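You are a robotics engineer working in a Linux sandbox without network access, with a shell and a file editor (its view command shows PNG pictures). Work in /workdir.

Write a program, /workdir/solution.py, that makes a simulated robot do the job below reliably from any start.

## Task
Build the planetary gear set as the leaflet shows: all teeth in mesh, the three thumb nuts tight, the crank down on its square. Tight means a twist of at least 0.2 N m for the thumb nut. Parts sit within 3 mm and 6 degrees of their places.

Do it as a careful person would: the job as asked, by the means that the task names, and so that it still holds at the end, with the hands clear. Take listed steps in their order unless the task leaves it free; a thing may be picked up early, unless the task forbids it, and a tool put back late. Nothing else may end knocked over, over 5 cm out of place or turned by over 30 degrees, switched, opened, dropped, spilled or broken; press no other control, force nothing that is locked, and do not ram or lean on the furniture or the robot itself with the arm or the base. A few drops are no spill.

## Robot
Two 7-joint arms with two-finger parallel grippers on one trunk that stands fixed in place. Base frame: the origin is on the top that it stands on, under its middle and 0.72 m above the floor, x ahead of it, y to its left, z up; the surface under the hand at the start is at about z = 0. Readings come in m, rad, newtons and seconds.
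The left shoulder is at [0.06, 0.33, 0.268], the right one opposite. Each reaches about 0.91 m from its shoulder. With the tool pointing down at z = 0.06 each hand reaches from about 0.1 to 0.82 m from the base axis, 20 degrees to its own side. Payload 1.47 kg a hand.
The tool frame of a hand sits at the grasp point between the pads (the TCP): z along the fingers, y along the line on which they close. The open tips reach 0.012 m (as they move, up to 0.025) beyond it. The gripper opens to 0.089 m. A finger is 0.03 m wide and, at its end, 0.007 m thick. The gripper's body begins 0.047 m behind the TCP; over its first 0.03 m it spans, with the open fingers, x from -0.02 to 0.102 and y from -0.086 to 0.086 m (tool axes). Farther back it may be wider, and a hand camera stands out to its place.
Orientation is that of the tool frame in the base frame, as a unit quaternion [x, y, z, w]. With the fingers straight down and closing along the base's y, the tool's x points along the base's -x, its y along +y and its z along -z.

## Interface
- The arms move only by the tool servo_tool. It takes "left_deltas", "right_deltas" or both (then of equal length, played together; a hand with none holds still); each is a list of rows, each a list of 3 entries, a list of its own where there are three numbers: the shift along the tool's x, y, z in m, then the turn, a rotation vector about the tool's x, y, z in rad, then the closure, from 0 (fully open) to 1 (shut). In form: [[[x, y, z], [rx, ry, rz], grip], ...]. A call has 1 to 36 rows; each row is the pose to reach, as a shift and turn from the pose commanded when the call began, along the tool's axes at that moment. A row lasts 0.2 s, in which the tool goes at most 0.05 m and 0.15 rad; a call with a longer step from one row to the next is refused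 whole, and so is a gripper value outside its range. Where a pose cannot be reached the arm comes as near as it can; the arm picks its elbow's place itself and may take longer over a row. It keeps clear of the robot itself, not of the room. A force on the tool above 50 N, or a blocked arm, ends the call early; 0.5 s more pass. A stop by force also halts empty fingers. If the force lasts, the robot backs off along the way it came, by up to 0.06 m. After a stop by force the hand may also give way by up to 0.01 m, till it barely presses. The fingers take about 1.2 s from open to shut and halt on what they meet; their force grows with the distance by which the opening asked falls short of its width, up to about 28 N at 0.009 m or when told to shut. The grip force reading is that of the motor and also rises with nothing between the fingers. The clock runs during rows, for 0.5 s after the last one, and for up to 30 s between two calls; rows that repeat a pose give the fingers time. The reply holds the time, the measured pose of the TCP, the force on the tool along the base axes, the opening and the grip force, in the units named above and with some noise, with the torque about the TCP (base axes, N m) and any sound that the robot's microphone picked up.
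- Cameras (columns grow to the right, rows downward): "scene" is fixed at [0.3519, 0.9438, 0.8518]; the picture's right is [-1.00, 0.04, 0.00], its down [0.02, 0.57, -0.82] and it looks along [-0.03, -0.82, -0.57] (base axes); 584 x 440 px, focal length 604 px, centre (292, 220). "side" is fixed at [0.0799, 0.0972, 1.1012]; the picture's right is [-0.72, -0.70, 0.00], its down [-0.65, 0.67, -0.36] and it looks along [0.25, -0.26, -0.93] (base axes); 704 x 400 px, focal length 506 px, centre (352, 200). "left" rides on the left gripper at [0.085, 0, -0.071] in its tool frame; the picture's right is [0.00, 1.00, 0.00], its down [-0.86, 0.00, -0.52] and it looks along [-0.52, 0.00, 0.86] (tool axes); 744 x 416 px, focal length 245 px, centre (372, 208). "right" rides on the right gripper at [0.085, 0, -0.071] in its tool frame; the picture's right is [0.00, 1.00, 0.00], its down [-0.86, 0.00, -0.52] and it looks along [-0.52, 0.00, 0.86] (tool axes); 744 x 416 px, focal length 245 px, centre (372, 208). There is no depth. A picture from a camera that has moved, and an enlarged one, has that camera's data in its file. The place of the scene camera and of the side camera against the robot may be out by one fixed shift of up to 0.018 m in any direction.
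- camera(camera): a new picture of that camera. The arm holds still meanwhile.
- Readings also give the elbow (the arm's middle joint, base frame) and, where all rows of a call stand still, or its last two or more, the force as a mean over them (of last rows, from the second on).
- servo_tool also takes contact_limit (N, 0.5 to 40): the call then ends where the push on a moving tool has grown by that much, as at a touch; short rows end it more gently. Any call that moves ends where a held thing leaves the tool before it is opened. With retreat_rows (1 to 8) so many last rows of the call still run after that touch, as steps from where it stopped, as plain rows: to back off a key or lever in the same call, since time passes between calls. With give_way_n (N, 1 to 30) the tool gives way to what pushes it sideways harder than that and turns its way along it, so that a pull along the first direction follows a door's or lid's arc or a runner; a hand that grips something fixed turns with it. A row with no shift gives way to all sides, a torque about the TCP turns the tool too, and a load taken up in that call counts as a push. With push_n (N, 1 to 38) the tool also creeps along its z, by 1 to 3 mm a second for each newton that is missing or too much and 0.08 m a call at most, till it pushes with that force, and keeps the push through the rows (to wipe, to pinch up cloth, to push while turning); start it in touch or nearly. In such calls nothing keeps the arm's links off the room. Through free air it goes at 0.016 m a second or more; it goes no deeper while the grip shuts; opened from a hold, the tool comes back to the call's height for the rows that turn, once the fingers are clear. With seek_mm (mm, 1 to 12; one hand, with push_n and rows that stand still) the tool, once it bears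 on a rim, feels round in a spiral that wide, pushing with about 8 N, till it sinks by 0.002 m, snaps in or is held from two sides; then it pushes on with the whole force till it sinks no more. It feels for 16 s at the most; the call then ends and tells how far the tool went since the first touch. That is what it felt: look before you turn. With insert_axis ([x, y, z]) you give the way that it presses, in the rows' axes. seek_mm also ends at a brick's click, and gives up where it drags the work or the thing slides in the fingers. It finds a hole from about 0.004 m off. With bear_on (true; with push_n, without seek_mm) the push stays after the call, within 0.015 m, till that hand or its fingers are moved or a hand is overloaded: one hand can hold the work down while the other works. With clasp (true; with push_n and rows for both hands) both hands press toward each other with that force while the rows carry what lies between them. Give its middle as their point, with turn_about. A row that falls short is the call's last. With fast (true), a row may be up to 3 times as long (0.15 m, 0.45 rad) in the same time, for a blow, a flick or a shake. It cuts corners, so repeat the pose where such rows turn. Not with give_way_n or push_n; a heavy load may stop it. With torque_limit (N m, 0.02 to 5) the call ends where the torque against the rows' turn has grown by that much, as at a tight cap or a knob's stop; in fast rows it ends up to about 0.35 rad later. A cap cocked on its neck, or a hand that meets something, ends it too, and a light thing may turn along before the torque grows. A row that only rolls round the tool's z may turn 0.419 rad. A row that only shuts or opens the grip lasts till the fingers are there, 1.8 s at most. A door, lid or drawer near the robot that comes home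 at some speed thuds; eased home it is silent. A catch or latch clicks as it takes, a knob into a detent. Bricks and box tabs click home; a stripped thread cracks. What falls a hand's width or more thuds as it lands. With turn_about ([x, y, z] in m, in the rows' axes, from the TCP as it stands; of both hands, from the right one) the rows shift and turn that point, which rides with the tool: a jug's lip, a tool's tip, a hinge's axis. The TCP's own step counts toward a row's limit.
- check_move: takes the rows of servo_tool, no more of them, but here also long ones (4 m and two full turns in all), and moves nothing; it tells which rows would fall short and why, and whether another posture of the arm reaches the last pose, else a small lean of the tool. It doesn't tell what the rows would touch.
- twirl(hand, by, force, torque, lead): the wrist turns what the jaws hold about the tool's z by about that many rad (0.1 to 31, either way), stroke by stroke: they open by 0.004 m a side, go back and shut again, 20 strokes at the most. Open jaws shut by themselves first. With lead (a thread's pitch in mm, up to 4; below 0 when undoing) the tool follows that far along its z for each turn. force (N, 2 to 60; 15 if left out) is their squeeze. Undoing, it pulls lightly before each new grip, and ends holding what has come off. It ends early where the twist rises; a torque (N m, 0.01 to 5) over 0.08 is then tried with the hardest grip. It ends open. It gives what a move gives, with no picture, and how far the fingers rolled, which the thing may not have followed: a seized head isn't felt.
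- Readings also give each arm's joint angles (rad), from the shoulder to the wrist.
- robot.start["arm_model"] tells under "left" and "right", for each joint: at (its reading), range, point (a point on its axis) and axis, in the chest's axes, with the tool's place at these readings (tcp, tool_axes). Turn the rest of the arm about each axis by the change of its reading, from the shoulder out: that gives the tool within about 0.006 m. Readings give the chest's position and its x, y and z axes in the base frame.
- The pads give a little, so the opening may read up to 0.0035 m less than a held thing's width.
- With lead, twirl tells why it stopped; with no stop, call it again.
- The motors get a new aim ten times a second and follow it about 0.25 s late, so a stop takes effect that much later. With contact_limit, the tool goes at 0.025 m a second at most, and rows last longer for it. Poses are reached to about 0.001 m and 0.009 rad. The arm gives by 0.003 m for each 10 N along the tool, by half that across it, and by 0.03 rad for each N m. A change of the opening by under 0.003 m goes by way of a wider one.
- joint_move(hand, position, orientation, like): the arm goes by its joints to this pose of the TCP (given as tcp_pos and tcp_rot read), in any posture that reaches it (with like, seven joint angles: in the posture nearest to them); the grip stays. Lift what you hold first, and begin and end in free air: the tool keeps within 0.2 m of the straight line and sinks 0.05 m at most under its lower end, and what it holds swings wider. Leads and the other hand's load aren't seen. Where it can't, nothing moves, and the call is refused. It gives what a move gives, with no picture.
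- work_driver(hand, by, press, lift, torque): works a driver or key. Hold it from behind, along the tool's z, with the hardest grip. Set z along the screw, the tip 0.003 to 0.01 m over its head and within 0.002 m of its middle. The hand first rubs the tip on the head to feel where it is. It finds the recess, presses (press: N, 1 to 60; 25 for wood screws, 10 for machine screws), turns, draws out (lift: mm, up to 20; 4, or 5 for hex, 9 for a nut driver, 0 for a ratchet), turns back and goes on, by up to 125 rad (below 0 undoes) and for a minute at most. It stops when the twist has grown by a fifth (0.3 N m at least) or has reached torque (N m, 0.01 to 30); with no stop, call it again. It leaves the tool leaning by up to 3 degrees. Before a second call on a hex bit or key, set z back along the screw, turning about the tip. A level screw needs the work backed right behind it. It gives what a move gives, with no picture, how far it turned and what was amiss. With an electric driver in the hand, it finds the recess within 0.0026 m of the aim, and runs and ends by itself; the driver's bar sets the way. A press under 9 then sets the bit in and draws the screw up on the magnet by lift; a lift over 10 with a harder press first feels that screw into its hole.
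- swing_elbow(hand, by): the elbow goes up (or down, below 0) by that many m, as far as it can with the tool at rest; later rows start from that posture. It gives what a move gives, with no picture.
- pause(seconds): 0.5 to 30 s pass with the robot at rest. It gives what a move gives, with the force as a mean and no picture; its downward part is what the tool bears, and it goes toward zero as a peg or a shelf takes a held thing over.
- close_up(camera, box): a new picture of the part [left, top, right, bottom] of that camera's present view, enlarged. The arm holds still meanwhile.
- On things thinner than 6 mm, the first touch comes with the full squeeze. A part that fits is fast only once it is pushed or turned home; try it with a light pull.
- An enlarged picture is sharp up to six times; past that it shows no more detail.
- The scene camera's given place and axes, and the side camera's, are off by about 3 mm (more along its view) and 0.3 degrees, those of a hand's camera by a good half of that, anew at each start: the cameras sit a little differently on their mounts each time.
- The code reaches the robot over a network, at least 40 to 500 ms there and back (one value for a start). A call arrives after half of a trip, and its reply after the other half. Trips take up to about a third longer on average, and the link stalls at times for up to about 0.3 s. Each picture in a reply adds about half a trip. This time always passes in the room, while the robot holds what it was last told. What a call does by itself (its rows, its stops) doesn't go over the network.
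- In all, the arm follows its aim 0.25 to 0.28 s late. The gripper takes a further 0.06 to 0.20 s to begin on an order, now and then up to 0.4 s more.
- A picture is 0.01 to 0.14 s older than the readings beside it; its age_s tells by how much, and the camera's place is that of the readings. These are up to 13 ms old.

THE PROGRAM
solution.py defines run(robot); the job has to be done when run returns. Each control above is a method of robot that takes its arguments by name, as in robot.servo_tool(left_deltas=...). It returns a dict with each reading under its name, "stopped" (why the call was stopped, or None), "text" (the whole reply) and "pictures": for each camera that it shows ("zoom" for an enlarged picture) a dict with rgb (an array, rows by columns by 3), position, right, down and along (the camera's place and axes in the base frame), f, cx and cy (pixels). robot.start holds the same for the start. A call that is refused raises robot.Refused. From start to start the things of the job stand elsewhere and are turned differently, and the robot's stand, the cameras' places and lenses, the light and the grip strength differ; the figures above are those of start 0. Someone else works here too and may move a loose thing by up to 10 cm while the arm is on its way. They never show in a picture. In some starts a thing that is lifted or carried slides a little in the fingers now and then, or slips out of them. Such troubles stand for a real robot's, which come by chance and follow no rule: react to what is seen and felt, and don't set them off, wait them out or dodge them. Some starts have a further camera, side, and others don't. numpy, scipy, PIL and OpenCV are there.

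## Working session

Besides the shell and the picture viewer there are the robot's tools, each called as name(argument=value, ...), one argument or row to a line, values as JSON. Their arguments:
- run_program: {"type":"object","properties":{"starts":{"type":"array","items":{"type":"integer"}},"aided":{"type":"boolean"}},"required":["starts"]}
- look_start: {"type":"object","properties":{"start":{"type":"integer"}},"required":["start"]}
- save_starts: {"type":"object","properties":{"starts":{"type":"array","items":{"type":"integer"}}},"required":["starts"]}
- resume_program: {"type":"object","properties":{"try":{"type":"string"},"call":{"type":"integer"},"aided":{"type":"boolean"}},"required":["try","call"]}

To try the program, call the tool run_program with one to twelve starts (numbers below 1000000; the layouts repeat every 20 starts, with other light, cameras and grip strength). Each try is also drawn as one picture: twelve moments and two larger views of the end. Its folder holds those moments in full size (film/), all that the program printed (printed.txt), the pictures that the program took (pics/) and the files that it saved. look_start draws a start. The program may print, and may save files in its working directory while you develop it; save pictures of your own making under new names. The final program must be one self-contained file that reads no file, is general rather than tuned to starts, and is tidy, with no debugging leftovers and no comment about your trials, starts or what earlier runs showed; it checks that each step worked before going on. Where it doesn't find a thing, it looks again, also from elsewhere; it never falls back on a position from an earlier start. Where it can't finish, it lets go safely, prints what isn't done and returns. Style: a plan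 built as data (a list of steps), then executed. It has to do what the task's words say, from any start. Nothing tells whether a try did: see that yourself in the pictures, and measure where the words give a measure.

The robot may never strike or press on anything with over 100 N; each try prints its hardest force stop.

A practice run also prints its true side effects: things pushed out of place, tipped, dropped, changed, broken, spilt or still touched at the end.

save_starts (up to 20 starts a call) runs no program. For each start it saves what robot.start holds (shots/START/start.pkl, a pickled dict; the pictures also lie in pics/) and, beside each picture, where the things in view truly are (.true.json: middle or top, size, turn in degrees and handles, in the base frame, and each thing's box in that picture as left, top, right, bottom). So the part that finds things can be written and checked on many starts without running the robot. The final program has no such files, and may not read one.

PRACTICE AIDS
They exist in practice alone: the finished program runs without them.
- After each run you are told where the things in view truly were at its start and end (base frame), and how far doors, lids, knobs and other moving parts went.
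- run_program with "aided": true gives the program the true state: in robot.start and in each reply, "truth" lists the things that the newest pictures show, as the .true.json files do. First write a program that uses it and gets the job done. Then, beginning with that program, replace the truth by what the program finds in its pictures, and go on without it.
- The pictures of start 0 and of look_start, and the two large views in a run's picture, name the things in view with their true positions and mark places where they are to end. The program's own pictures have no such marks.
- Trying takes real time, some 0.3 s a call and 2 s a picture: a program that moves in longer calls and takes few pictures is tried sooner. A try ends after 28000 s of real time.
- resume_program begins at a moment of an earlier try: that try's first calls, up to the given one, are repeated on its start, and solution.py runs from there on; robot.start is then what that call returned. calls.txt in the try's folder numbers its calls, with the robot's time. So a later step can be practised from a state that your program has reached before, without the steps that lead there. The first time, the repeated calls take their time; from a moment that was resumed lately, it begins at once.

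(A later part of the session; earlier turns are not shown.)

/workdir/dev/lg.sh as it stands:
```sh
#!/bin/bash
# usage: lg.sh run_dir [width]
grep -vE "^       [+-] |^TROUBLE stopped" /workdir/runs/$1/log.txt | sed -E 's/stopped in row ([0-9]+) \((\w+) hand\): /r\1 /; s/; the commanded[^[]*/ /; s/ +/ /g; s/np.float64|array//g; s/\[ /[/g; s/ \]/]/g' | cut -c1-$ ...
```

run_program(
  starts=[0,3,5,8],
  aided=true,
)

```text
start 0: the program ran to its end; ended at 1967 s after 936 calls; force stops 0; side effects: none; picture: runs/016_start0/film.png
truly, at the start (base frame, m): flanged bush middle [0.315, 0.0, 0.018], turned -146.0 degrees; flanged bush middle [0.267, 0.155, 0.018], turned 23.0 degrees; flanged bush middle [0.284, 0.046, 0.018], turned 19.0 degrees; flanged bush middle [0.13, -0.012, 0.018], turned 174.0 degrees; sun gear middle [0.581, -0.516, 0.033], turned -31.0 degrees; planet gear middle [0.135, -0.089, 0.016], turned 38.0 degrees; planet gear middle [0.414, -0.49, 0.016], turned 174.0 degrees; planet gear middle [0.34, -0.41, 0.016], turned -79.0 degrees; ring gear middle [0.445, 0.065, 0.012], turned -87.0 degrees; gear bridge middle [0.455, -0.35, 0.008], turned -65.0 degrees; crank middle [0.264, -0.507, 0.025], turned -95.0 degrees; thumb nut middle [0.212, -0.063, 0.011], turned -12.0 degrees; thumb nut middle [0.533, -0.109, 0.011], turned -12.0 degrees; thumb nut middle [0.345, -0.305, 0.011], turned 81.0 degrees; gear set leaflet middle [0.665, -0.14, 0.133], turned -90.0 degrees; lower arm middle [0.311, -0.809, 0.067], turned -90.0 degrees
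truly, at the end (base frame, m): flanged bush middle [0.382, -0.182, 0.028], turned -160.0 degrees; flanged bush middle [0.454, -0.14, 0.028], turned 33.0 degrees; flanged bush middle [0.406, -0.14, 0.028], turned -42.0 degrees; flanged bush middle [0.382, -0.098, 0.028], turned 129.0 degrees; sun gear middle [0.581, -0.516, 0.033], turned -31.0 degrees; planet gear middle [0.135, -0.089, 0.016], turned 38.0 degrees; planet gear middle [0.414, -0.49, 0.016], turned 174.0 degrees; planet gear middle [0.34, -0.41, 0.016], turned -79.0 degrees; ring gear middle [0.445, 0.065, 0.012], turned -87.0 degrees; gear bridge middle [0.455, -0.35, 0.008], turned -65.0 degrees; crank middle [0.264, -0.507, 0.025], turned -95.0 degrees; thumb nut middle [0.212, -0.063, 0.011], turned -12.0 degrees; thumb nut middle [0.533, -0.109, 0.011], turned -12.0 degrees; thumb nut middle [0.345, -0.305, 0.011], turned 81.0 degrees; lower arm middle [0.311, -0.809, 0.067], turned -90.0 degrees; scrap tray middle [0.391, 0.335, 0.018], turned -90.0 degrees
bush on the middle pin: dropped
bush on stud 1: dropped
bush on stud 2: stopped in row 8 (right hand): the force on the tool changed by as much as was asked; the commanded pose now lies on the row's line, as far along as the tool got
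bush on stud 2: dropped
bush on stud 2: stopped in row 8 (right hand): the force on the tool changed by as much as was asked; the commanded pose now lies on the row's line, as far along as the tool got
bush on stud 3: stopped in row 8 (right hand): the force on the tool changed by as much as was asked; the commanded pose now lies on the row's line, as far along as the tool got
bush on stud 3: the bush is no longer there
bush on stud 3: stopped in row 8 (right hand): the force on the tool changed by as much as was asked; the commanded pose now lies on the row's line, as far along as the tool got
bush on stud 3: dropped
The gear set is built.

start 3: the program ran to its end; ended at 1486 s after 817 calls; force stops 0; side effects: none; picture: runs/016_start3/film.png
truly, at the start (base frame, m): flanged bush middle [0.34, 0.303, 0.018], turned -116.0 degrees; flanged bush middle [0.535, 0.017, 0.018], turned -74.0 degrees; flanged bush middle [0.282, 0.066, 0.018], turned -99.0 degrees; flanged bush middle [0.299, 0.125, 0.018], turned 92.0 degrees; sun gear middle [0.311, -0.242, 0.033], turned -105.0 degrees; planet gear middle [0.368, -0.446, 0.016], turned 109.0 degrees; planet gear middle [0.192, 0.127, 0.016], turned -82.0 degrees; planet gear middle [0.652, -0.32, 0.016], turned -101.0 degrees; ring gear middle [0.446, 0.173, 0.012], turned -82.0 degrees; gear bridge middle [0.44, -0.259, 0.008], turned -44.0 degrees; crank middle [0.132, -0.228, 0.025], turned 172.0 degrees; thumb nut middle [0.181, 0.05, 0.011], turned 78.0 degrees; thumb nut middle [0.269, -0.037, 0.011], turned 144.0 degrees; thumb nut middle [0.178, -0.111, 0.011], turned 109.0 degrees; scrap tray middle [0.391, 0.435, 0.018], turned -90.0 degrees; gear set leaflet middle [0.668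, -0.042, 0.133], turned -90.0 degrees
truly, at the end (base frame, m): flanged bush middle [0.454, -0.04, 0.028], turned -143.0 degrees; flanged bush middle [0.382, -0.081, 0.028], turned 53.0 degrees; flanged bush middle [0.406, -0.039, 0.028], turned 127.0 degrees; flanged bush middle [0.383, 0.002, 0.028], turned -67.0 degrees; sun gear middle [0.311, -0.242, 0.033], turned -105.0 degrees; planet gear middle [0.368, -0.446, 0.016], turned 109.0 degrees; planet gear middle [0.192, 0.127, 0.016], turned -82.0 degrees; planet gear middle [0.652, -0.32, 0.016], turned -101.0 degrees; ring gear middle [0.446, 0.173, 0.012], turned -82.0 degrees; gear bridge middle [0.44, -0.259, 0.008], turned -44.0 degrees; crank middle [0.132, -0.228, 0.025], turned 172.0 degrees; thumb nut middle [0.181, 0.05, 0.011], turned 78.0 degrees; thumb nut middle [0.224, -0.023, 0.011], turned -135.0 degrees; thumb nut middle [0.178, -0.111, 0.011], turned 109.0 degrees; lower arm middle [0.311, -0.709, 0.067], turned -90.0 degrees; arm turret middle [0.186, -0.701, 0.028], turned -90.0 degrees
bush on the middle pin: dropped
bush on stud 1: dropped
bush on stud 2: dropped
bush on stud 2: stopped in row 8 (right hand): the force on the tool changed by as much as was asked; the commanded pose now lies on the row's line, as far along as the tool got
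bush on stud 2: the arm fell short
bush on stud 3: stopped in row 8 (right hand): the force on the tool changed by as much as was asked; the commanded pose now lies on the row's line, as far along as the tool got
bush on stud 3: stopped in row 8 (left hand): the force on the tool changed by as much as was asked; the commanded pose now lies on the row's line, as far along as the tool got
bush on stud 3: stopped in row 7 (right hand): the force on the tool changed by as much as was asked; the commanded pose now lies on the row's line, as far along as the tool got
bush on stud 3: the arm fell short
bush on stud 3: stopped in row 8 (left hand): the force on the tool changed by as much as was asked; the commanded pose now lies on the row's line, as far along as the tool got
bush on stud 3: dropped
The gear set is built.

start 5: the program ran to its end; ended at 1169 s after 619 calls; force stops 0; side effects: none; picture: runs/016_start5/film.png
truly, at the start (base frame, m): flanged bush middle [0.22, 0.234, 0.018], turned -19.0 degrees; flanged bush middle [0.241, -0.122, 0.018], turned 60.0 degrees; flanged bush middle [0.27, 0.246, 0.018], turned 51.0 degrees; flanged bush middle [0.273, -0.053, 0.018], turned -52.0 degrees; sun gear middle [0.257, -0.306, 0.033], turned -132.0 degrees; planet gear middle [0.422, -0.535, 0.016], turned -40.0 degrees; planet gear middle [0.147, -0.105, 0.016], turned -27.0 degrees; planet gear middle [0.385, -0.428, 0.016], turned -179.0 degrees; ring gear middle [0.429, 0.052, 0.012], turned 20.0 degrees; gear bridge middle [0.405, -0.307, 0.008], turned 88.0 degrees; crank middle [0.532, -0.486, 0.025], turned -171.0 degrees; thumb nut middle [0.284, 0.009, 0.011], turned 151.0 degrees; thumb nut middle [0.127, 0.106, 0.011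], turned 67.0 degrees; thumb nut middle [0.215, 0.02, 0.011], turned -124.0 degrees; scrap tray middle [0.391, 0.335, 0.018], turned -90.0 degrees; gear set leaflet middle [0.665, -0.14, 0.133], turned -90.0 degrees
truly, at the end (base frame, m): flanged bush middle [0.382, -0.098, 0.028], turned 37.0 degrees; flanged bush middle [0.454, -0.14, 0.028], turned 6.0 degrees; flanged bush middle [0.334, 0.122, 0.009], turned -39.0 degrees; flanged bush middle [0.406, -0.14, 0.028], turned -46.0 degrees; sun gear middle [0.257, -0.306, 0.033], turned -132.0 degrees; planet gear middle [0.422, -0.535, 0.016], turned -40.0 degrees; planet gear middle [0.147, -0.105, 0.016], turned -27.0 degrees; planet gear middle [0.385, -0.428, 0.016], turned -179.0 degrees; ring gear middle [0.433, 0.05, 0.012], turned 19.0 degrees; gear bridge middle [0.405, -0.307, 0.008], turned 88.0 degrees; crank middle [0.532, -0.486, 0.025], turned -171.0 degrees; thumb nut middle [0.284, 0.009, 0.011], turned 151.0 degrees; thumb nut middle [0.127, 0.106, 0.011], turned 67.0 degrees; thumb nut middle [0.215, 0.02, 0.011], turned -124.0 degrees; lower arm middle [0.311, -0.809, 0.067], turned -90.0 degrees; arm turret middle [0.186, -0.801, 0.028], turned -90.0 degrees
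bush on the middle pin: dropped
bush on stud 1: dropped
bush on stud 2: dropped
bush on stud 3: dropped
bush on stud 3: stopped in row 8 (left hand): the force on the tool changed by as much as was asked; the commanded pose now lies on the row's line, as far along as the tool got
bush on stud 3: stopped in row 8 (left hand): the force on the tool changed by as much as was asked; the commanded pose now lies on the row's line, as far along as the tool got
bush on stud 3: stopped in row 8 (left hand): the force on the tool changed by as much as was asked; the commanded pose now lies on the row's line, as far along as the tool got
bush on stud 3: stopped in row 8 (left hand): the force on the tool changed by as much as was asked; the commanded pose now lies on the row's line, as far along as the tool got
bush on stud 3: stopped in row 8 (left hand): the force on the tool changed by as much as was asked; the commanded pose now lies on the row's line, as far along as the tool got
bush on stud 3: stopped in row 8 (left hand): the force on the tool changed by as much as was asked; the commanded pose now lies on the row's line, as far along as the tool got
Stopped: 7 tries have failed. Not done: bush on stud 3.

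start 8: the program ran to its end; ended at 273 s after 161 calls; force stops 0; side effects: none; picture: runs/016_start8/film.png
truly, at the start (base frame, m): flanged bush middle [0.181, 0.263, 0.018], turned 148.0 degrees; flanged bush middle [0.301, 0.241, 0.018], turned 67.0 degrees; flanged bush middle [0.237, 0.287, 0.018], turned -9.0 degrees; flanged bush middle [0.307, 0.351, 0.018], turned 13.0 degrees; sun gear middle [0.215, 0.089, 0.033], turned 55.0 degrees; planet gear middle [0.362, -0.235, 0.016], turned -113.0 degrees; planet gear middle [0.384, -0.142, 0.016], turned -83.0 degrees; planet gear middle [0.285, -0.13, 0.016], turned -74.0 degrees; ring gear middle [0.458, 0.266, 0.012], turned -86.0 degrees; gear bridge middle [0.509, -0.216, 0.008], turned -82.0 degrees; crank middle [0.422, -0.39, 0.025], turned -158.0 degrees; thumb nut middle [0.204, -0.065, 0.011], turned -150.0 degrees; thumb nut middle [0.14, 0.191, 0.011], turned 167.0 degrees; thumb nut middle [0.257, -0.022, 0.011], turned 94.0 degrees; gear set leaflet middle [0.665, 0.01, 0.133], turned -90.0 degrees; scrap tray middle [0.391, 0.485, 0.018], turned -90.0 degrees
truly, at the end (base frame, m): flanged bush middle [0.181, 0.263, 0.018], turned 148.0 degrees; flanged bush middle [0.301, 0.241, 0.018], turned 67.0 degrees; flanged bush middle [0.237, 0.287, 0.018], turned -9.0 degrees; flanged bush middle [0.24, -0.221, 0.009], turned 27.0 degrees; sun gear middle [0.215, 0.089, 0.033], turned 55.0 degrees; planet gear middle [0.362, -0.235, 0.016], turned -113.0 degrees; planet gear middle [0.384, -0.149, 0.016], turned -87.0 degrees; planet gear middle [0.285, -0.13, 0.016], turned -74.0 degrees; ring gear middle [0.458, 0.266, 0.012], turned -86.0 degrees; gear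 bridge middle [0.509, -0.216, 0.008], turned -82.0 degrees; crank middle [0.422, -0.39, 0.025], turned -158.0 degrees; thumb nut middle [0.204, -0.065, 0.011], turned -150.0 degrees; thumb nut middle [0.14, 0.191, 0.011], turned 167.0 degrees; thumb nut middle [0.257, -0.022, 0.011], turned 94.0 degrees; lower arm middle [0.311, -0.659, 0.067], turned -90.0 degrees; arm turret middle [0.186, -0.651, 0.028], turned -90.0 degrees
bush on the middle pin: dropped
bush on the middle pin: stopped in row 8 (left hand): the force on the tool changed by as much as was asked; the commanded pose now lies on the row's line, as far along as the tool got
bush on the middle pin: there is no clear way
bush on the middle pin: there is no clear way
bush on the middle pin: there is no clear way
bush on the middle pin: there is no clear way
bush on the middle pin: there is no clear way
Stopped: 7 tries have failed. Not done: bush on the middle pin, bush on stud 1, bush on stud 2, bush on stud 3.
```

```bash
cd /workdir; bash dev/lg.sh 016_start8 200 | grep -vE "^ (plate|inspect|stock)" | head -40; echo; bash dev/lg.sh 016_start5 170 | grep -vE "^ (plate|inspect|stock|check)" | sed -n 1,75p
```

```text
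SCENARIO {0: 'edge', 1: 'plate', 2: 'mat', 3: 'plate'}
STEP bush on the middle pin 0.0
calibrate left [0.18 0.13 -0.37 -0.7 1.61 0.71 0.18 -1.42 1.55] 0.8 1831
 approach left [308.52 350.7 35.36 0. 0. 180.] 0.52 13.9 18 [0]
 seen [307.86 351.59 0. 0. 0. -0.] 0.696 [(([308., 352., 0., 0.]), (0.34))]
 close [308.15 351.7 0. 0. 0. 0.01] [0.29 0.1 0.25] 0.943 271
 gripped [0.25 0.4 -0.26 -0.23 -0.11 -0.01] 13.5 [-0.2, 0.3, -0.6] 27.5
DROPPED edge bush [371.36 -74.42] 0.5
TROUBLE dropped 92.5 [363.2 -75.4 133.2 -0.88 -28.7 178.34] 0.1
 guess bush [387.24 -108.42 6.8 38.91 78.72 14.23] 2.739
 located bush [386.88 -109.75 10.4 45.36 86.13 16.55] 97.344 0.639 616 2.968
 TRUTH flanged bush [402. -118. 9.] 98 -90.0
 TRUTH lower arm [311. -659. 67.] 3 -90.0
 approach left [403.62 -121.96 29.07 3.42 6.5 62.23] 9.905 36 18 [3]
 seen [386.1 -110.64 11.54 44.38 87.38 -26.93] 0.811 [(([386., -111., 44., 87.]), (0.28))]
 close [386.34 -110.5 11.54 44.32 87.41 -26.89] [0.25 0.15 0.71] 0.841 128
 gripped [0.05 0.04 -0.15 -0.17 0.05 0.15] 35.8 [-0.3, 0.3, 0.5] 27.3
 in hand [0.12 -0.03 -0.44] [0.09 -0.04 0.11] 0.939 145
 set down [239.79 -239.5 11.18 -90.38 -0.13 90.28] [239.9 -222. 32.7 -0.11 0.11 -179.89] 0.134 35.8
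 approach left [239.77 -203.8 24.82 -51.57 0. 90.] 2.451 13.9 18 [0]
 seen [240.61 -237.87 11.54 -97.97 -2.6 91.52] 0.544 [(([241., -238., -98., -3.]), (0.28))]
 close [240.53 -237.58 11.54 -98. -0.26 90.15] [0.34 0.29 -23.95] 0.892 248
 check: 17 left hand would fall short: row 9, 10, 11, 12, 13, 14, 15, 1 ... (row 9: joint 1, 6 at its end (1 is at the shoulder); short by 0.032 m and 0.035 rad; another posture of the arm reaches the
 check: 19 left hand would fall short: row 9, 10, 11, 12, 13, 14, 15, 1 ... (row 9: joint 1, 6 at its end (1 is at the shoulder); short by 0.021 m and 0.017 rad; another posture of the arm reaches the
 check: 17 left hand would fall short: row 12, 13, 14, 15, 16, 17 (row ... (row 12: joint 1, 6 at its end (1 is at the shoulder); short by 0.022 m and 0.017 rad; another posture of the arm reaches the
 check: 17 left hand would fall short: row 12, 13, 14, 15, 16, 17 (row ... (row 12: joint 1, 6 at its end (1 is at the shoulder); short by 0.022 m and 0.017 rad; another posture of the arm reaches the
 TRUTH flanged bush [240. -221. 9.] 98 27.0
 TRUTH lower arm [311. -659. 67.] 3 -90.0
TROUBLE there is no clear way 257.1 [423.1 215.3 350.9 0.11 -0.02 162.64] 37.6
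 check: 17 left hand would fall short: row 9, 10, 11, 12, 13, 14, 15, 1 ... (row 9: joint 1, 6 at its end (1 is at the shoulder); short by 0.031 m and 0.035 rad; another posture of the arm reaches the
 check: 19 left hand would fall short: row 9, 10, 11, 12, 13, 14, 15, 1 ... (row 9: joint 1, 6 at its end (1 is at the shoulder); short by 0.021 m and 0.017 rad; another posture of the arm reaches the
 check: 17 left hand would fall short: row 12, 13, 14, 15, 16, 17 (row ... (row 12: joint 1, 6 at its end (1 is at the shoulder); short by 0.028 m and 0.017 rad; another posture of the arm reaches the
 check: 17 left hand would fall short: row 12, 13, 14, 15, 16, 17 (row ... (row 12: joint 1, 6 at its end (1 is at the shoulder); short by 0.028 m and 0.017 rad; another posture of the arm reaches the
 TRUTH flanged bush [240. -221. 9.] 98 27.0
 TRUTH lower arm [311. -659. 67.] 3 -90.0
TROUBLE there is no clear way 260.2 [423.4 217.1 349.8 0.21 -0.15 162.64] 43.7
 check: 17 left hand would fall short: row 9, 10, 11, 12, 13, 14, 15, 1 ... (row 9: joint 1, 6 at its end (1 is at the shoulder); short by 0.031 m and 0.035 rad; another posture of the arm reaches the
 check: 19 left hand would fall short: row 9, 10, 11, 12, 13, 14, 15, 1 ... (row 9: joint 1, 6 at its end (1 is at the shoulder); short by 0.021 m and 0.017 rad; another posture of the arm reaches the
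 check: 16 left hand would fall short: row 11, 12, 13, 14, 15, 16 (row ... (row 11: joint 1, 6 at its end (1 is at the shoulder); short by 0.023 m and 0.017 rad; another posture of the arm reaches the
 check: 16 left hand would fall short: row 11, 12, 13, 14, 15, 16 (row ... (row 11: joint 1, 6 at its end (1 is at the shoulder); short by 0.023 m and 0.017 rad; another posture of the arm reaches the

SCENARIO {0: 'edge', 1: 'plate', 2: 'plate', 3: 'mat'}
STEP bush on the middle pin 0.0
calibrate left [0.48 -0.32 -0.48 -3.39 -3.34 -0.95 0.81 0.71 -1.41] 0.747 1838
 approach left [271.98 -54.18 35.36 0. 0. 165.] 0.015 13.9 18 [0]
 seen [273.33 -53.33 0. 0. 0. 0.] 0.779 [(([273., -53., 0., 0.]), (0.41)), (([252., 343., 0., 0.]), (0.27))]
 close [273.65 -53.7 0. 0. 0. 0.01] [0.33 -0.36 0.09] 0.978 270
 gripped [0.29 0.29 0.34 -0.21 -0.14 -0.18] 14.0 [0.5, 0.1, 0.1] 27.7
DROPPED edge bush [440.9 -252.97] 0.5
TROUBLE dropped 86.2 [431.4 -252.7 129.5 -7.63 -27.47 164.34] 0.0
 guess bush [452.19 -239.39 7.43 -28.6 -12.05 102.08] 2.5
calibrate right [1.29 -0.12 -0.1 0.41 1.43 0.51 0.31 -0.04 -0.23] 0.813 1743
 located bush [446.94 -242.81 16.21 -87.12 26.74 131.] 91.135 0.751 736 2.88
 TRUTH flanged bush [452. -225. 16.] 90 -17.0
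 approach right [443.48 -252.11 34.74 18.63 -7.65 -106.68] 9.47 22 18 [2]
 seen [446.95 -242.56 16.21 -87.08 26.87 130.91] 0.829 []
 close [446.79 -242.49 16.21 -87.01 27.1 130.76] [-0.12 0.05 -2.71] 0.896 230
 gripped [0.53 -0.19 -0.27 0.09 -0.11 0.42] 22.4 [0.5, -0.4, -0.2] 28.0
 in hand [-0.26 0.25 0.04] [0.01 0.65 0.18] 0.943 208
 set down [277.19 89.68 11.18 -49.74 -85.8 -149.81] [283.8 85.7 30.5 5.48 9.83 -29.94] -0.854 22.4
 approach right [240.7 110.78 28.91 -10.03 -17.37 -30.] 3.727 13.9 18 [1]
 seen [277.35 90.15 11.54 -48.86 -84.95 150.09] 0.822 [(([277., 90., -49., -85.]), (0.43))]
 close [276.57 90.41 11.54 -48.15 -85.35 150.57] [-0.85 0.13 8.36] 0.945 272
 gripped [-0.22 -0.11 0.28 0.56 -0.18 0.02] 13.4 [-0.1, 0.3, 1.5] 27.9
 in hand [-0.58 -0.66 0.52] [-0.37 -0.42 0.31] 0.91 107
 set down [261.86 96.54 4.24 -12.88 -7.63 121.07] [268.4 86.3 47.7 54.71 31.68 -59.87] 1.325 13.4
 approach right [259.5 100.51 35.36 0. 0. -120.] 0.0 13.9 18 [0]
 seen [263.21 94.46 0. 0. 0. -0.] 0.834 [(([263., 94., 0., 0.]), (0.44))]
 close [263.38 95.04 0. 0. 0. 0.01] [0.17 0.58 0.21] 0.946 271
 gripped [-0.16 0.16 -0.76 -0.06 -0.1 0.15] 14.0 [-0.9, -0.3, -0.2] 27.9
 in hand [-0.07 0.1 -0.37] [-0.24 0.1 0.01] 0.891 125
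 down [0.55 -0.02 0.06] [-1.0, -1.1, 6.0] [0.01, 0.1, 0.02] 14.0
STEP bush on stud 1 298.2
 approach right [239.58 -123.04 35.36 0. 0. -135.] 0.0 13.9 18 [0]
 seen [241.73 -122.05 -0. 0. 0. -0.] 0.746 [(([242., -122., 0., 0.]), (0.41))]
 close [241.51 -122.07 -0. 0. 0. 0.] [-0.22 -0.02 0.06] 0.972 271
 gripped [0.17 0.44 0.24 0.41 0.08 -0.34] 13.5 [-0.4, 0.0, 0.5] 28.0
DROPPED plate bush [436.27 -115.67] 0.0
TROUBLE dropped 320.6 [437.2 -116.4 128.6 -0.11 -0.01 -169.33] 0.2
 guess bush [441.89 -117.11 2.55 -3.38 -10.95 66.37] 2.694
 located bush [438.17 -117.1 9.7 -0.01 -0.7 -13.59] 0.7 0.733 683 3.0
 TRUTH flanged bush [438. -117. 28.] 0 65.0
 approach right [437.74 -117.1 45.06 0.02 -0.7 -88.59] 2.013 13.9 18 [0]
 seen [437.92 -116.79 9.7 -0.01 -0.7 -13.82] 0.727 []
 close [437.79 -117. 9.7 -0.02 -0.7 -14.66] [-0.13 -0.21 -14.69] 0.95 244
 gripped [-0.3 -0.36 -0.36 -0.21 -0. -0.02] 13.3 [0.1, 0.7, 0.1] 27.7
 in hand [-0.15 0.34 -0.11] [-0.57 0.13 0.04] 0.903 120
 down [0.28 -0.09 0.26] [-1.2, 0.6, 0.6] [0.04, 0.01, 0.0] 13.3
STEP bush on stud 2 445.9
 approach right [220.08 233.19 35.36 0. 0. -165.] 0.04 13.9 18 [0]
 seen [219.58 233.22 0. 0. 0. -0.] 0.755 [(([220., 233., 0., 0.]), (0.4)), (([291., 350., 27., -94.]), (0.13))]
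 close [220.14 233.58 0. 0. 0. 0.] [0.56 0.35 0.1] 0.942 270
 gripped [0.32 -0.11 0.94 -0.33 0.16 -0.05] 13.3 [0.1, -0.2, -0.1] 28.0
DROPPED plate bush [429.32 -164.8] 0.0
TROUBLE dropped 469.8 [428.3 -165.8 132. -0.05 0.1 -128.92] 0.2
 guess bush [429.79 -167.17 0.36 -4.4 -0.97 163.42] 2.377
 located bush [428.28 -165.84 9.64 -0.34 -0.29 154.77] 0.449 0.743 727 3.0
 TRUTH flanged bush [428. -165. 28.] 0 37.0
 approach right [428.63 -172. 46.59 20.01 1.42 -85.19] 3.125 13.9 18 [0]
 seen [428.25 -165.55 9.64 -0.34 -0.29 154.96] 0.707 []
 close [428.16 -165.68 9.64 -0.34 -0.29 154.98] [-0.09 -0.13 0.36] 0.886 221
 gripped [0.22 0.95 0.4 -0.32 0.17 -0.22] 13.7 [0.5, 0.4, 0.1] 28.3
 in hand [-1.24 -0.31 0.88] [-0.2 0.38 -0.26] 0.904 126
 down [-0.29 0.71 39.8] [-1.2, 0.0, -0.1] [0.02, 0.04, 0.02] 13.7
 worked None [-24.69 43.52 31.93 -0.56 0.08 164.69]
 down [-0.98 1.69 0.49] [0.1, -3.2, 1.3] [-0.09, 0.02, 0.0] 13.3
STEP bush on stud 3 599.5
 approach right [270.09 245.33 35.36 0. 0. -105.] 0.0 13.9 18 [0]
 seen [269.86 245.78 -0. 0. 0. -0.] 0.816 [(([270., 246., 0., 0.]), (0.45)), (([255., 354., 0., 0.]), (0.1))]
 close [269.93 245.64 -0. 0. 0. -0.01] [0.07 -0.13 -0.07] 0.9 271
 gripped [-0.22 0.22 0.64 -0.09 0.07 0.14] 13.0 [0.2, -0.3, -1.1] 28.0
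DROPPED mat bush [312.97 63.] 0.6
TROUBLE dropped 622.0 [307. 54.8 132.2 26.98 -21.32 -128.37] 0.0
 guess bush [323.58 108.26 10.01 -85.08 61.05 -23.58] 2.896
 located bush [323.46 107.37 10.33 -77.54 58.73 -132.54] 97.271 0.726 687 2.951
 TRUTH flanged bush [334. 122. 9.] 98 -39.0
```

```bash
cd /workdir; for s in 0 3 5 8; do echo == $s; sed -E 's/ +/ /g; s/\[ /[/g; s/ \]/]/g; s/stopped in row ([0-9]+) \((\w+) hand\): the force on the tool changed by as much as was asked; the commanded[^[]*got/CONTACT r\1/' runs/016_start$s/log.txt | grep -E "^ (approach|gripped|set down|fell)|^TROUBLE (CONT|the)" | cut -c1-130 | awk '/approach/{a=$0; next} {if ($0 ~ /gripped/) {split(a,f," "); print "ok  " a} else if ($0 ~ /TROUBLE/) {print "BAD " a; print "      " $0} else print "    " $0}' | grep -vE "35.36 -?0. -?0. "; done
```

```text
== 0
ok   approach right [337. -11.65 28.65 -20.17 -0.04 -96.37] 4.152 13.9 18 [0]
     set down [243.38 -142.51 3.37 -11.75 -8.36 120.4] [251. -155.9 31.8 54.56 31.5 -59.81] 0.646 13.1
BAD  approach right [495.94 -270.73 27.75 -29.82 17.38 -114.39] 3.562 13.9 18 [0]
      TROUBLE CONTACT r8 558.4 [496.5 -269.4 30.1 -29.91 17. -113.59] 31.7
BAD  approach right [493.82 -269.85 27.76 -33.43 9.52 -115.53] 3.58 13.9 18 [0]
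      TROUBLE CONTACT r8 934.5 [494.5 -268.2 31. -33.69 9.26 -115.35] 31.9
ok   approach right [216.17 -13.43 28.21 -3.17 -19.8 -8.22] 4.85 13.9 18 [0]
     set down [280.97 74.8 4.11 -15.3 -0.41 -29.82] [280.8 60.9 30.9 62.82 -0.2 -89.91] 1.305 13.6
BAD  approach right [493.61 -269.39 29.11 -33.54 9.29 -115.64] 2.776 13.9 18 [0]
      TROUBLE CONTACT r8 1222.6 [493.7 -268.4 30.9 -33.37 9.47 -115.42] 32.3
BAD  approach right [264.98 339.57 48.76 40.66 -15.17 -120.26] 7.831 22 18 [2]
      TROUBLE the bush is no longer there 1394.4 [245.9 292. 103.9 40.24 -15.2 -120.31] 40.0
BAD  approach right [494.34 -270.01 27.56 -32.13 12.36 -114.52] 3.619 13.9 18 [0]
      TROUBLE CONTACT r8 1498.4 [494.7 -268.9 29.8 -32. 12.55 -114.95] 32.0
ok   approach right [494.5 -275.17 29.29 -16.46 12.2 -114.2] 3.79 13.9 18 [0]
     set down [242. -144.54 3.39 -13.45 -8.64 135.04] [248.9 -157.3 32.1 54.83 31.22 -60.11] 0.331 13.3
ok   approach left [363.9 -137.3 42.02 14.75 -31.21 19.33] 3.767 13.9 18 [0]
     set down [239.08 -141.84 -2.03 -0.41 -0.89 -89.89] [250.4 -141.6 32.7 -0.2 37.2 -179.76] -2.201 13.7
== 3
ok   approach left [398.61 -103.34 43.67 0.08 -0.19 113.6] 0.814 13.9 18 [0]
BAD  approach right [350.75 -61.36 35.42 -7.61 -42.29 170.33] 4.175 13.9 18 [1]
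      TROUBLE CONTACT r8 557.4 [348.5 -60.4 38.7 -8.3 -41.75 169.53] 31.1
     fell short [11.49 -3.73 0.07 -0.42 0.29 0.51] [0.051, 0.024, -1.346, 1.597, 0.024, 1.548, -1.002] clock: 630.7
BAD  approach right [350.75 -61.36 35.42 -7.61 -42.29 170.33] 4.175 13.9 18 [1]
      TROUBLE the arm fell short 630.7 [197.7 782.5 379.9 -0.49 0.16 -163.32] 88.7
ok   approach right [357.96 -60.99 38.36 -7.37 -19.03 -10.03] 6.094 13.9 18 [1]
     set down [420.34 -182.5 2.62 -15.13 -0.39 30.36] [420.2 -196.1 46.8 63.18 -0.03 -89.9] -0.306 12.8
BAD  approach right [461.41 185.51 25.12 -4.77 -51.42 170.44] 2.499 13.9 18 [1]
      TROUBLE CONTACT r8 850.4 [460.4 186.3 28.3 -4.77 -51.37 170.44] 31.6
BAD  approach left [462.99 184.22 27.43 1.98 -43.66 169.66] 3.047 13.9 18 [1]
      TROUBLE CONTACT r8 940.8 [459.4 185.5 31.3 1.59 -43.31 169.25] 31.1
BAD  approach right [454.36 186.56 25.44 -3.96 -51.52 170.56] 3.215 13.9 18 [1]
      TROUBLE CONTACT r7 1063.7 [449.1 185.6 28.6 -3.97 -51.65 170.69] 32.4
     fell short [1.42 1.67 71.26 -0.1 -0.01 -0.05] [2.105, 0.902, -0.998, 1.894, -0.342, 0.548, 1.834] clock: 1069.6
     fell short [21.52 -8.54 -11.38 0.39 1.54 -0.39] [2.051, 1.04, -1.223, 1.737, 0.583, 0.77, 0.899] clock: 1148.6
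BAD  approach right [454.36 186.56 25.44 -3.96 -51.52 170.56] 3.215 13.9 18 [1]
      TROUBLE the arm fell short 1148.6 [418.6 183.8 126.3 -4.16 -32.57 173.55] 32.6
BAD  approach left [462.96 183.99 27.86 1.55 -43.54 170.41] 3.744 13.9 18 [1]
      TROUBLE CONTACT r8 1231.8 [459.6 184. 31. 0.57 -43.29 169.39] 32.5
ok   approach right [471.87 184.93 26.63 -6.2 -42.52 172.41] 3.681 13.9 18 [0]
     set down [363.13 -340.99 1.32 -8.09 -4.65 15.13] [371.6 -355.5 35.1 39.74 23.05 120.19] -0.513 12.9
== 5
ok   approach right [443.48 -252.11 34.74 18.63 -7.65 -106.68] 9.47 22 18 [2]
     set down [277.19 89.68 11.18 -49.74 -85.8 -149.81] [283.8 85.7 30.5 5.48 9.83 -29.94] -0.854 22.4
ok   approach right [240.7 110.78 28.91 -10.03 -17.37 -30.] 3.727 13.9 18 [1]
     set down [261.86 96.54 4.24 -12.88 -7.63 121.07] [268.4 86.3 47.7 54.71 31.68 -59.87] 1.325 13.4
ok   approach right [437.74 -117.1 45.06 0.02 -0.7 -88.59] 2.013 13.9 18 [0]
ok   approach right [428.63 -172. 46.59 20.01 1.42 -85.19] 3.125 13.9 18 [0]
BAD  approach left [350.75 145.97 28.53 -30.48 16.67 -128.11] 3.361 13.9 18 [1]
      TROUBLE CONTACT r8 691.7 [352.8 148.6 30.7 -30.26 16.63 -128.37] 31.9
BAD  approach left [341.35 133.04 28. -29.75 17.62 -127.69] 3.633 13.9 18 [0]
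      TROUBLE CONTACT r8 778.6 [340.8 133.3 30.5 -29.45 17.66 -127.57] 31.6
BAD  approach left [353.7 143.76 28.73 -23.24 26.14 -126.3] 3.533 13.9 18 [1]
      TROUBLE CONTACT r8 872.2 [355.8 145.5 31.2 -22.95 26.19 -126.17] 30.8
BAD  approach left [354.72 148.2 23.98 -40.8 31.53 52.71] 4.285 13.9 18 [1]
      TROUBLE CONTACT r8 972.0 [355.5 149.8 27.4 -40.83 31.47 52.33] 31.7
BAD  approach left [344.29 130.63 29.35 -22.59 26.98 -126.05] 3.772 13.9 18 [0]
      TROUBLE CONTACT r8 1067.0 [346.2 132.5 31.4 -22.59 26.48 -125.74] 31.6
BAD  approach left [351.36 145.41 27.65 -28.95 18.73 -127.88] 4.342 13.9 18 [1]
      TROUBLE CONTACT r8 1157.5 [352.4 146.9 30. -29.01 18.88 -128.05] 31.4
== 8
ok   approach left [403.62 -121.96 29.07 3.42 6.5 62.23] 9.905 36 18 [3]
     set down [239.79 -239.5 11.18 -90.38 -0.13 90.28] [239.9 -222. 32.7 -0.11 0.11 -179.89] 0.134 35.8
BAD  approach left [239.77 -203.8 24.82 -51.57 0. 90.] 2.451 13.9 18 [0]
      TROUBLE CONTACT r8 245.1 [239.9 -201.2 27.2 -51.75 -0.33 90.54] 31.6
BAD  approach left [239.77 -203.8 24.82 -51.57 0. 90.] 2.451 13.9 18 [0]
      TROUBLE there is no clear way 257.1 [423.1 215.3 350.9 0.11 -0.02 162.64] 37.6
BAD  approach left [239.77 -203.8 24.82 -51.57 0. 90.] 2.451 13.9 18 [0]
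      TROUBLE there is no clear way 260.2 [423.4 217.1 349.8 0.21 -0.15 162.64] 43.7
BAD  approach left [239.77 -203.8 24.82 -51.57 0. 90.] 2.451 13.9 18 [0]
      TROUBLE there is no clear way 263.3 [423.7 218. 351. 0.23 -0.03 163.09] 49.7
BAD  approach left [239.77 -203.8 24.82 -51.57 0. 90.] 2.451 13.9 18 [0]
      TROUBLE there is no clear way 266.4 [422.9 217.8 351. 0.15 0.21 162.62] 55.6
BAD  approach left [239.77 -203.8 24.82 -51.57 0. 90.] 2.451 13.9 18 [0]
      TROUBLE there is no clear way 269.4 [423.4 217.3 349.7 0.08 -0.24 162.62] 61.7
```

```bash
cd /workdir; bash dev/lg.sh 016_start0 150 | grep -E "^ (guess|located|TRUTH f)|STEP|DROPPED" | sed -n 1,60p; bash dev/lg.sh 016_start3 150 | grep -E "^ (guess|located|TRUTH f)|STEP|DROPPED" | sed -n 1,40p
```

```text
STEP bush on the middle pin 0.0
DROPPED plate bush [407.06 -141.8] 0.5
 guess bush [284.71 341.63 53.25 48.74 0.11 -109.17] 1.188
 located bush [263.62 349.98 32.47 26.67 -160.45 -168.55] 162.651 0.196 522 2.069
 guess bush [249.13 350.71 7.87 21.55 84.46 -113.73] 2.754
 located bush [284.12 363.55 26.73 101.95 -86.28 -81.65] 133.559 0.177 655 2.086
 TRUTH flanged bush [490. -282. 9.] 99 -21.0
STEP bush on stud 1 331.0
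DROPPED edge bush [382.98 -49.9] 0.5
 guess bush [339.07 -23.71 33.33 160.83 -27.1 106.09] 2.236
 located bush [334.82 -37.9 10.8 -97.65 10.77 51.45] 98.238 0.748 637 2.882
 guess bush [483. -300.33 7.66 -80.62 21.83 165.36] 1.545
 located bush [481.92 -298.65 10.97 -89.87 41.68 -21.54] 99.063 0.648 703 2.75
 TRUTH flanged bush [490. -282. 9.] 99 -21.0
 TRUTH flanged bush [337. -20. 9.] 98 -8.0
STEP bush on stud 2 547.0
 guess bush [283.21 333.51 49.91 33.92 -4.09 -44.5] 1.197
 located bush [270.96 351.69 29.82 169.91 30.95 -18.16] 172.702 0.19 576 2.0
 guess bush [270.18 367.45 36.82 -79.28 -79.4 175.07] 1.062
 located bush [278.87 360.3 33.16 -90.78 140.52 55.72] 167.294 0.201 561 2.106
 guess bush [249.55 351.8 8.81 18.09 92.18 84.71] 2.792
 located bush [285.03 359.04 31.66 104.4 -102.05 125.49] 145.995 0.19 601 2.046
 TRUTH flanged bush [490. -282. 9.] 99 -21.0
DROPPED mat bush [254.56 -9.77] 0.6
 guess bush [279.59 340.07 52.79 48.67 10.22 -166.93] 1.179
 located bush [270.95 352.57 29.53 28.38 172.48 62.32] 174.796 0.198 571 2.041
 guess bush [254.18 353.34 5.48 45.92 36.65 174.79] 2.831
 located bush [265.79 346.44 45.82 -65.02 -116.53 132.72] 133.439 0.206 552 2.06
 guess bush [482.29 -299.68 15.65 -89.66 44.58 -159.96] 2.127
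 located bush [482.23 -298.85 10.52 -90.12 41.5 -15.27] 99.219 0.709 708 2.74
 TRUTH flanged bush [490. -282. 9.] 99 -21.0
 TRUTH flanged bush [225. -14. 9.] 98 -72.0
 guess bush [283.79 339.99 51.91 50.04 -7.26 48.32] 1.234
 located bush [261.59 351.44 29.96 126.5 109.08 32.72] 167.029 0.198 613 2.033
 guess bush [243.87 363.44 28.22 -84.98 44.63 148.04] 1.016
 located bush [249.46 352.47 10.18 8.52 44.74 103.18] 45.543 0.155 795 2.052
 guess bush [242.96 -16.9 10.78 -12.72 -99.07 -158.12] 4.388
 located bush [242.24 -17.3 10.78 -14.05 -97.07 52.07] 98.084 0.731 640 2.566
 guess bush [262.71 348.75 2.68 31.21 32.07 -90.98] 2.708
 located bush [253.69 351.43 16.95 13.01 28.31 175.26] 31.16 0.152 821 2.009
 guess bush [483.2 -298.98 11.51 -89.79 42.94 -56.7] 2.309
 located bush [482.06 -298.47 11.49 -89.67 41.32 14.42] 98.735 0.705 707 2.787
 TRUTH flanged bush [490. -282. 9.] 99 -21.0
 TRUTH flanged bush [225. -14. 9.] 98 -72.0
STEP bush on stud 3 1210.4
 guess bush [273.74 340.83 52.94 41.93 26.29 -59.] 1.169
 located bush [268.45 350.7 31.08 97.94 -132.72 -95.33] 164.944 0.207 544 2.008
 guess bush [256.66 351.65 5.2 46.02 33.39 101.17] 2.839
 located bush [283.22 363.92 41.34 -156.91 44.51 117.23] 163.103 0.158 515 1.978
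 TRUTH flanged bush [490. -282. 9.] 99 -21.0
 guess bush [478.44 -280.25 29.34 131.31 55.02 69.62] 1.31
 located bush [482.05 -298.74 11.03 -90.21 40.59 3.78] 98.918 0.741 694 3.0
 TRUTH flanged bush [490. -282. 9.] 99 -21.0
 guess bush [277.92 314.44 74.15 -111.95 59.71 45.98] 1.23
 located bush [272.41 351.44 34.26 57.44 -136.8 -38.] 148.37 0.185 568 2.122
 guess bush [487.36 -294.84 -0.23 -5.83 -15.73 -153.24] 1.094
 located bush [482.4 -298.6 10.8 -89.33 40.44 84.98] 98.06 0.715 695 3.0
 TRUTH flanged bush [490. -282. 9.] 99 -21.0
DROPPED plate bush [373.85 -146.11] 0.5
 guess bush [373.12 -133.41 5.6 -0.24 -0.12 124.54] 2.517
STEP bush on the middle pin 0.0
DROPPED plate bush [398.53 -103.45] 0.0
 guess bush [401.16 -104.47 -0.04 -7.81 -1.08 -135.7] 2.17
 located bush [398.69 -103.19 8.25 0.44 -0.04 98.6] 0.437 0.772 725 2.721
 TRUTH flanged bush [399. -104. 28.] 0 176.0
STEP bush on stud 1 226.8
DROPPED mat bush [384.48 144.59] 0.6
 guess bush [503.83 177.69 25.89 -8.61 -74.47 95.77] 1.568
 located bush [504.59 177.92 16.73 -24.61 -104.86 72.75] 107.713 0.426 672 2.646
 TRUTH flanged bush [488. 182. 9.] 98 -71.0
STEP bush on stud 2 361.9
DROPPED plate bush [390.92 -45.45] 0.0
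 guess bush [504.83 178.65 14.01 -20.29 -99.31 -28.41] 2.417
 located bush [505.29 180.23 11.33 -14.06 -97.08 -90.31] 98.091 0.677 693 2.542
 guess bush [398.53 -69.17 19.22 -8.14 -97.63 163.53] 4.054
 located bush [399.57 -69.86 20.08 -16.59 -96.44 110.6] 97.858 0.71 645 2.357
 TRUTH flanged bush [488. 182. 9.] 98 -71.0
 TRUTH flanged bush [382. -67. 19.] 98 -128.0
 TRUTH flanged bush [488. 182. 9.] 98 -71.0
 TRUTH flanged bush [382. -67. 19.] 98 -128.0
 guess bush [505.39 180.54 12.93 -13.91 -102.74 106.47] 2.607
 located bush [505.48 179.79 10.82 -14.29 -96.78 -116.77] 97.826 0.557 688 2.631
 guess bush [398.86 -66.71 23.6 2.53 -122.88 -42.79] 2.609
 located bush [399.36 -69.68 19.72 -17.27 -95.99 113.7] 97.528 0.732 640 2.366
 TRUTH flanged bush [488. 182. 9.] 98 -71.0
 TRUTH flanged bush [382. -67. 19.] 98 -128.0
STEP bush on stud 3 835.4
 guess bush [472.16 183.06 8.87 -10.02 89.03 -95.25] 2.37
 located bush [505.4 180.52 10.21 -13.99 -97.47 87.84] 98.466 0.641 686 2.625
 TRUTH flanged bush [488. 182. 9.] 98 -71.0
 guess bush [283.86 419.94 60.75 47.52 8.35 -49.47] 1.68
 located bush [276.98 451.32 34.17 -118.62 107.81 -164.82] 160.295 0.214 522 2.079
 guess bush [507.65 181.13 11.73 -13.35 -98.6 117.61] 1.544
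 located bush [505.34 180.26 11.06 -13.77 -97. -102.08] 97.968 0.602 678 2.603
 TRUTH flanged bush [488. 182. 9.] 98 -71.0
 guess bush [508.49 186.53 8.55 1.4 -92.8 -3.24] 2.108
 located bush [505.37 180.47 14.42 -12.36 -100.49 143.55] 101.244 0.451 677 2.622
 TRUTH flanged bush [488. 182. 9.] 98 -71.0
 guess bush [505.13 178.98 14.44 -18.79 -104.16 104.66] 2.639
 located bush [505.4 180.45 10.8 -13.04 -97.48 89.32] 98.351 0.667 687 2.631
```

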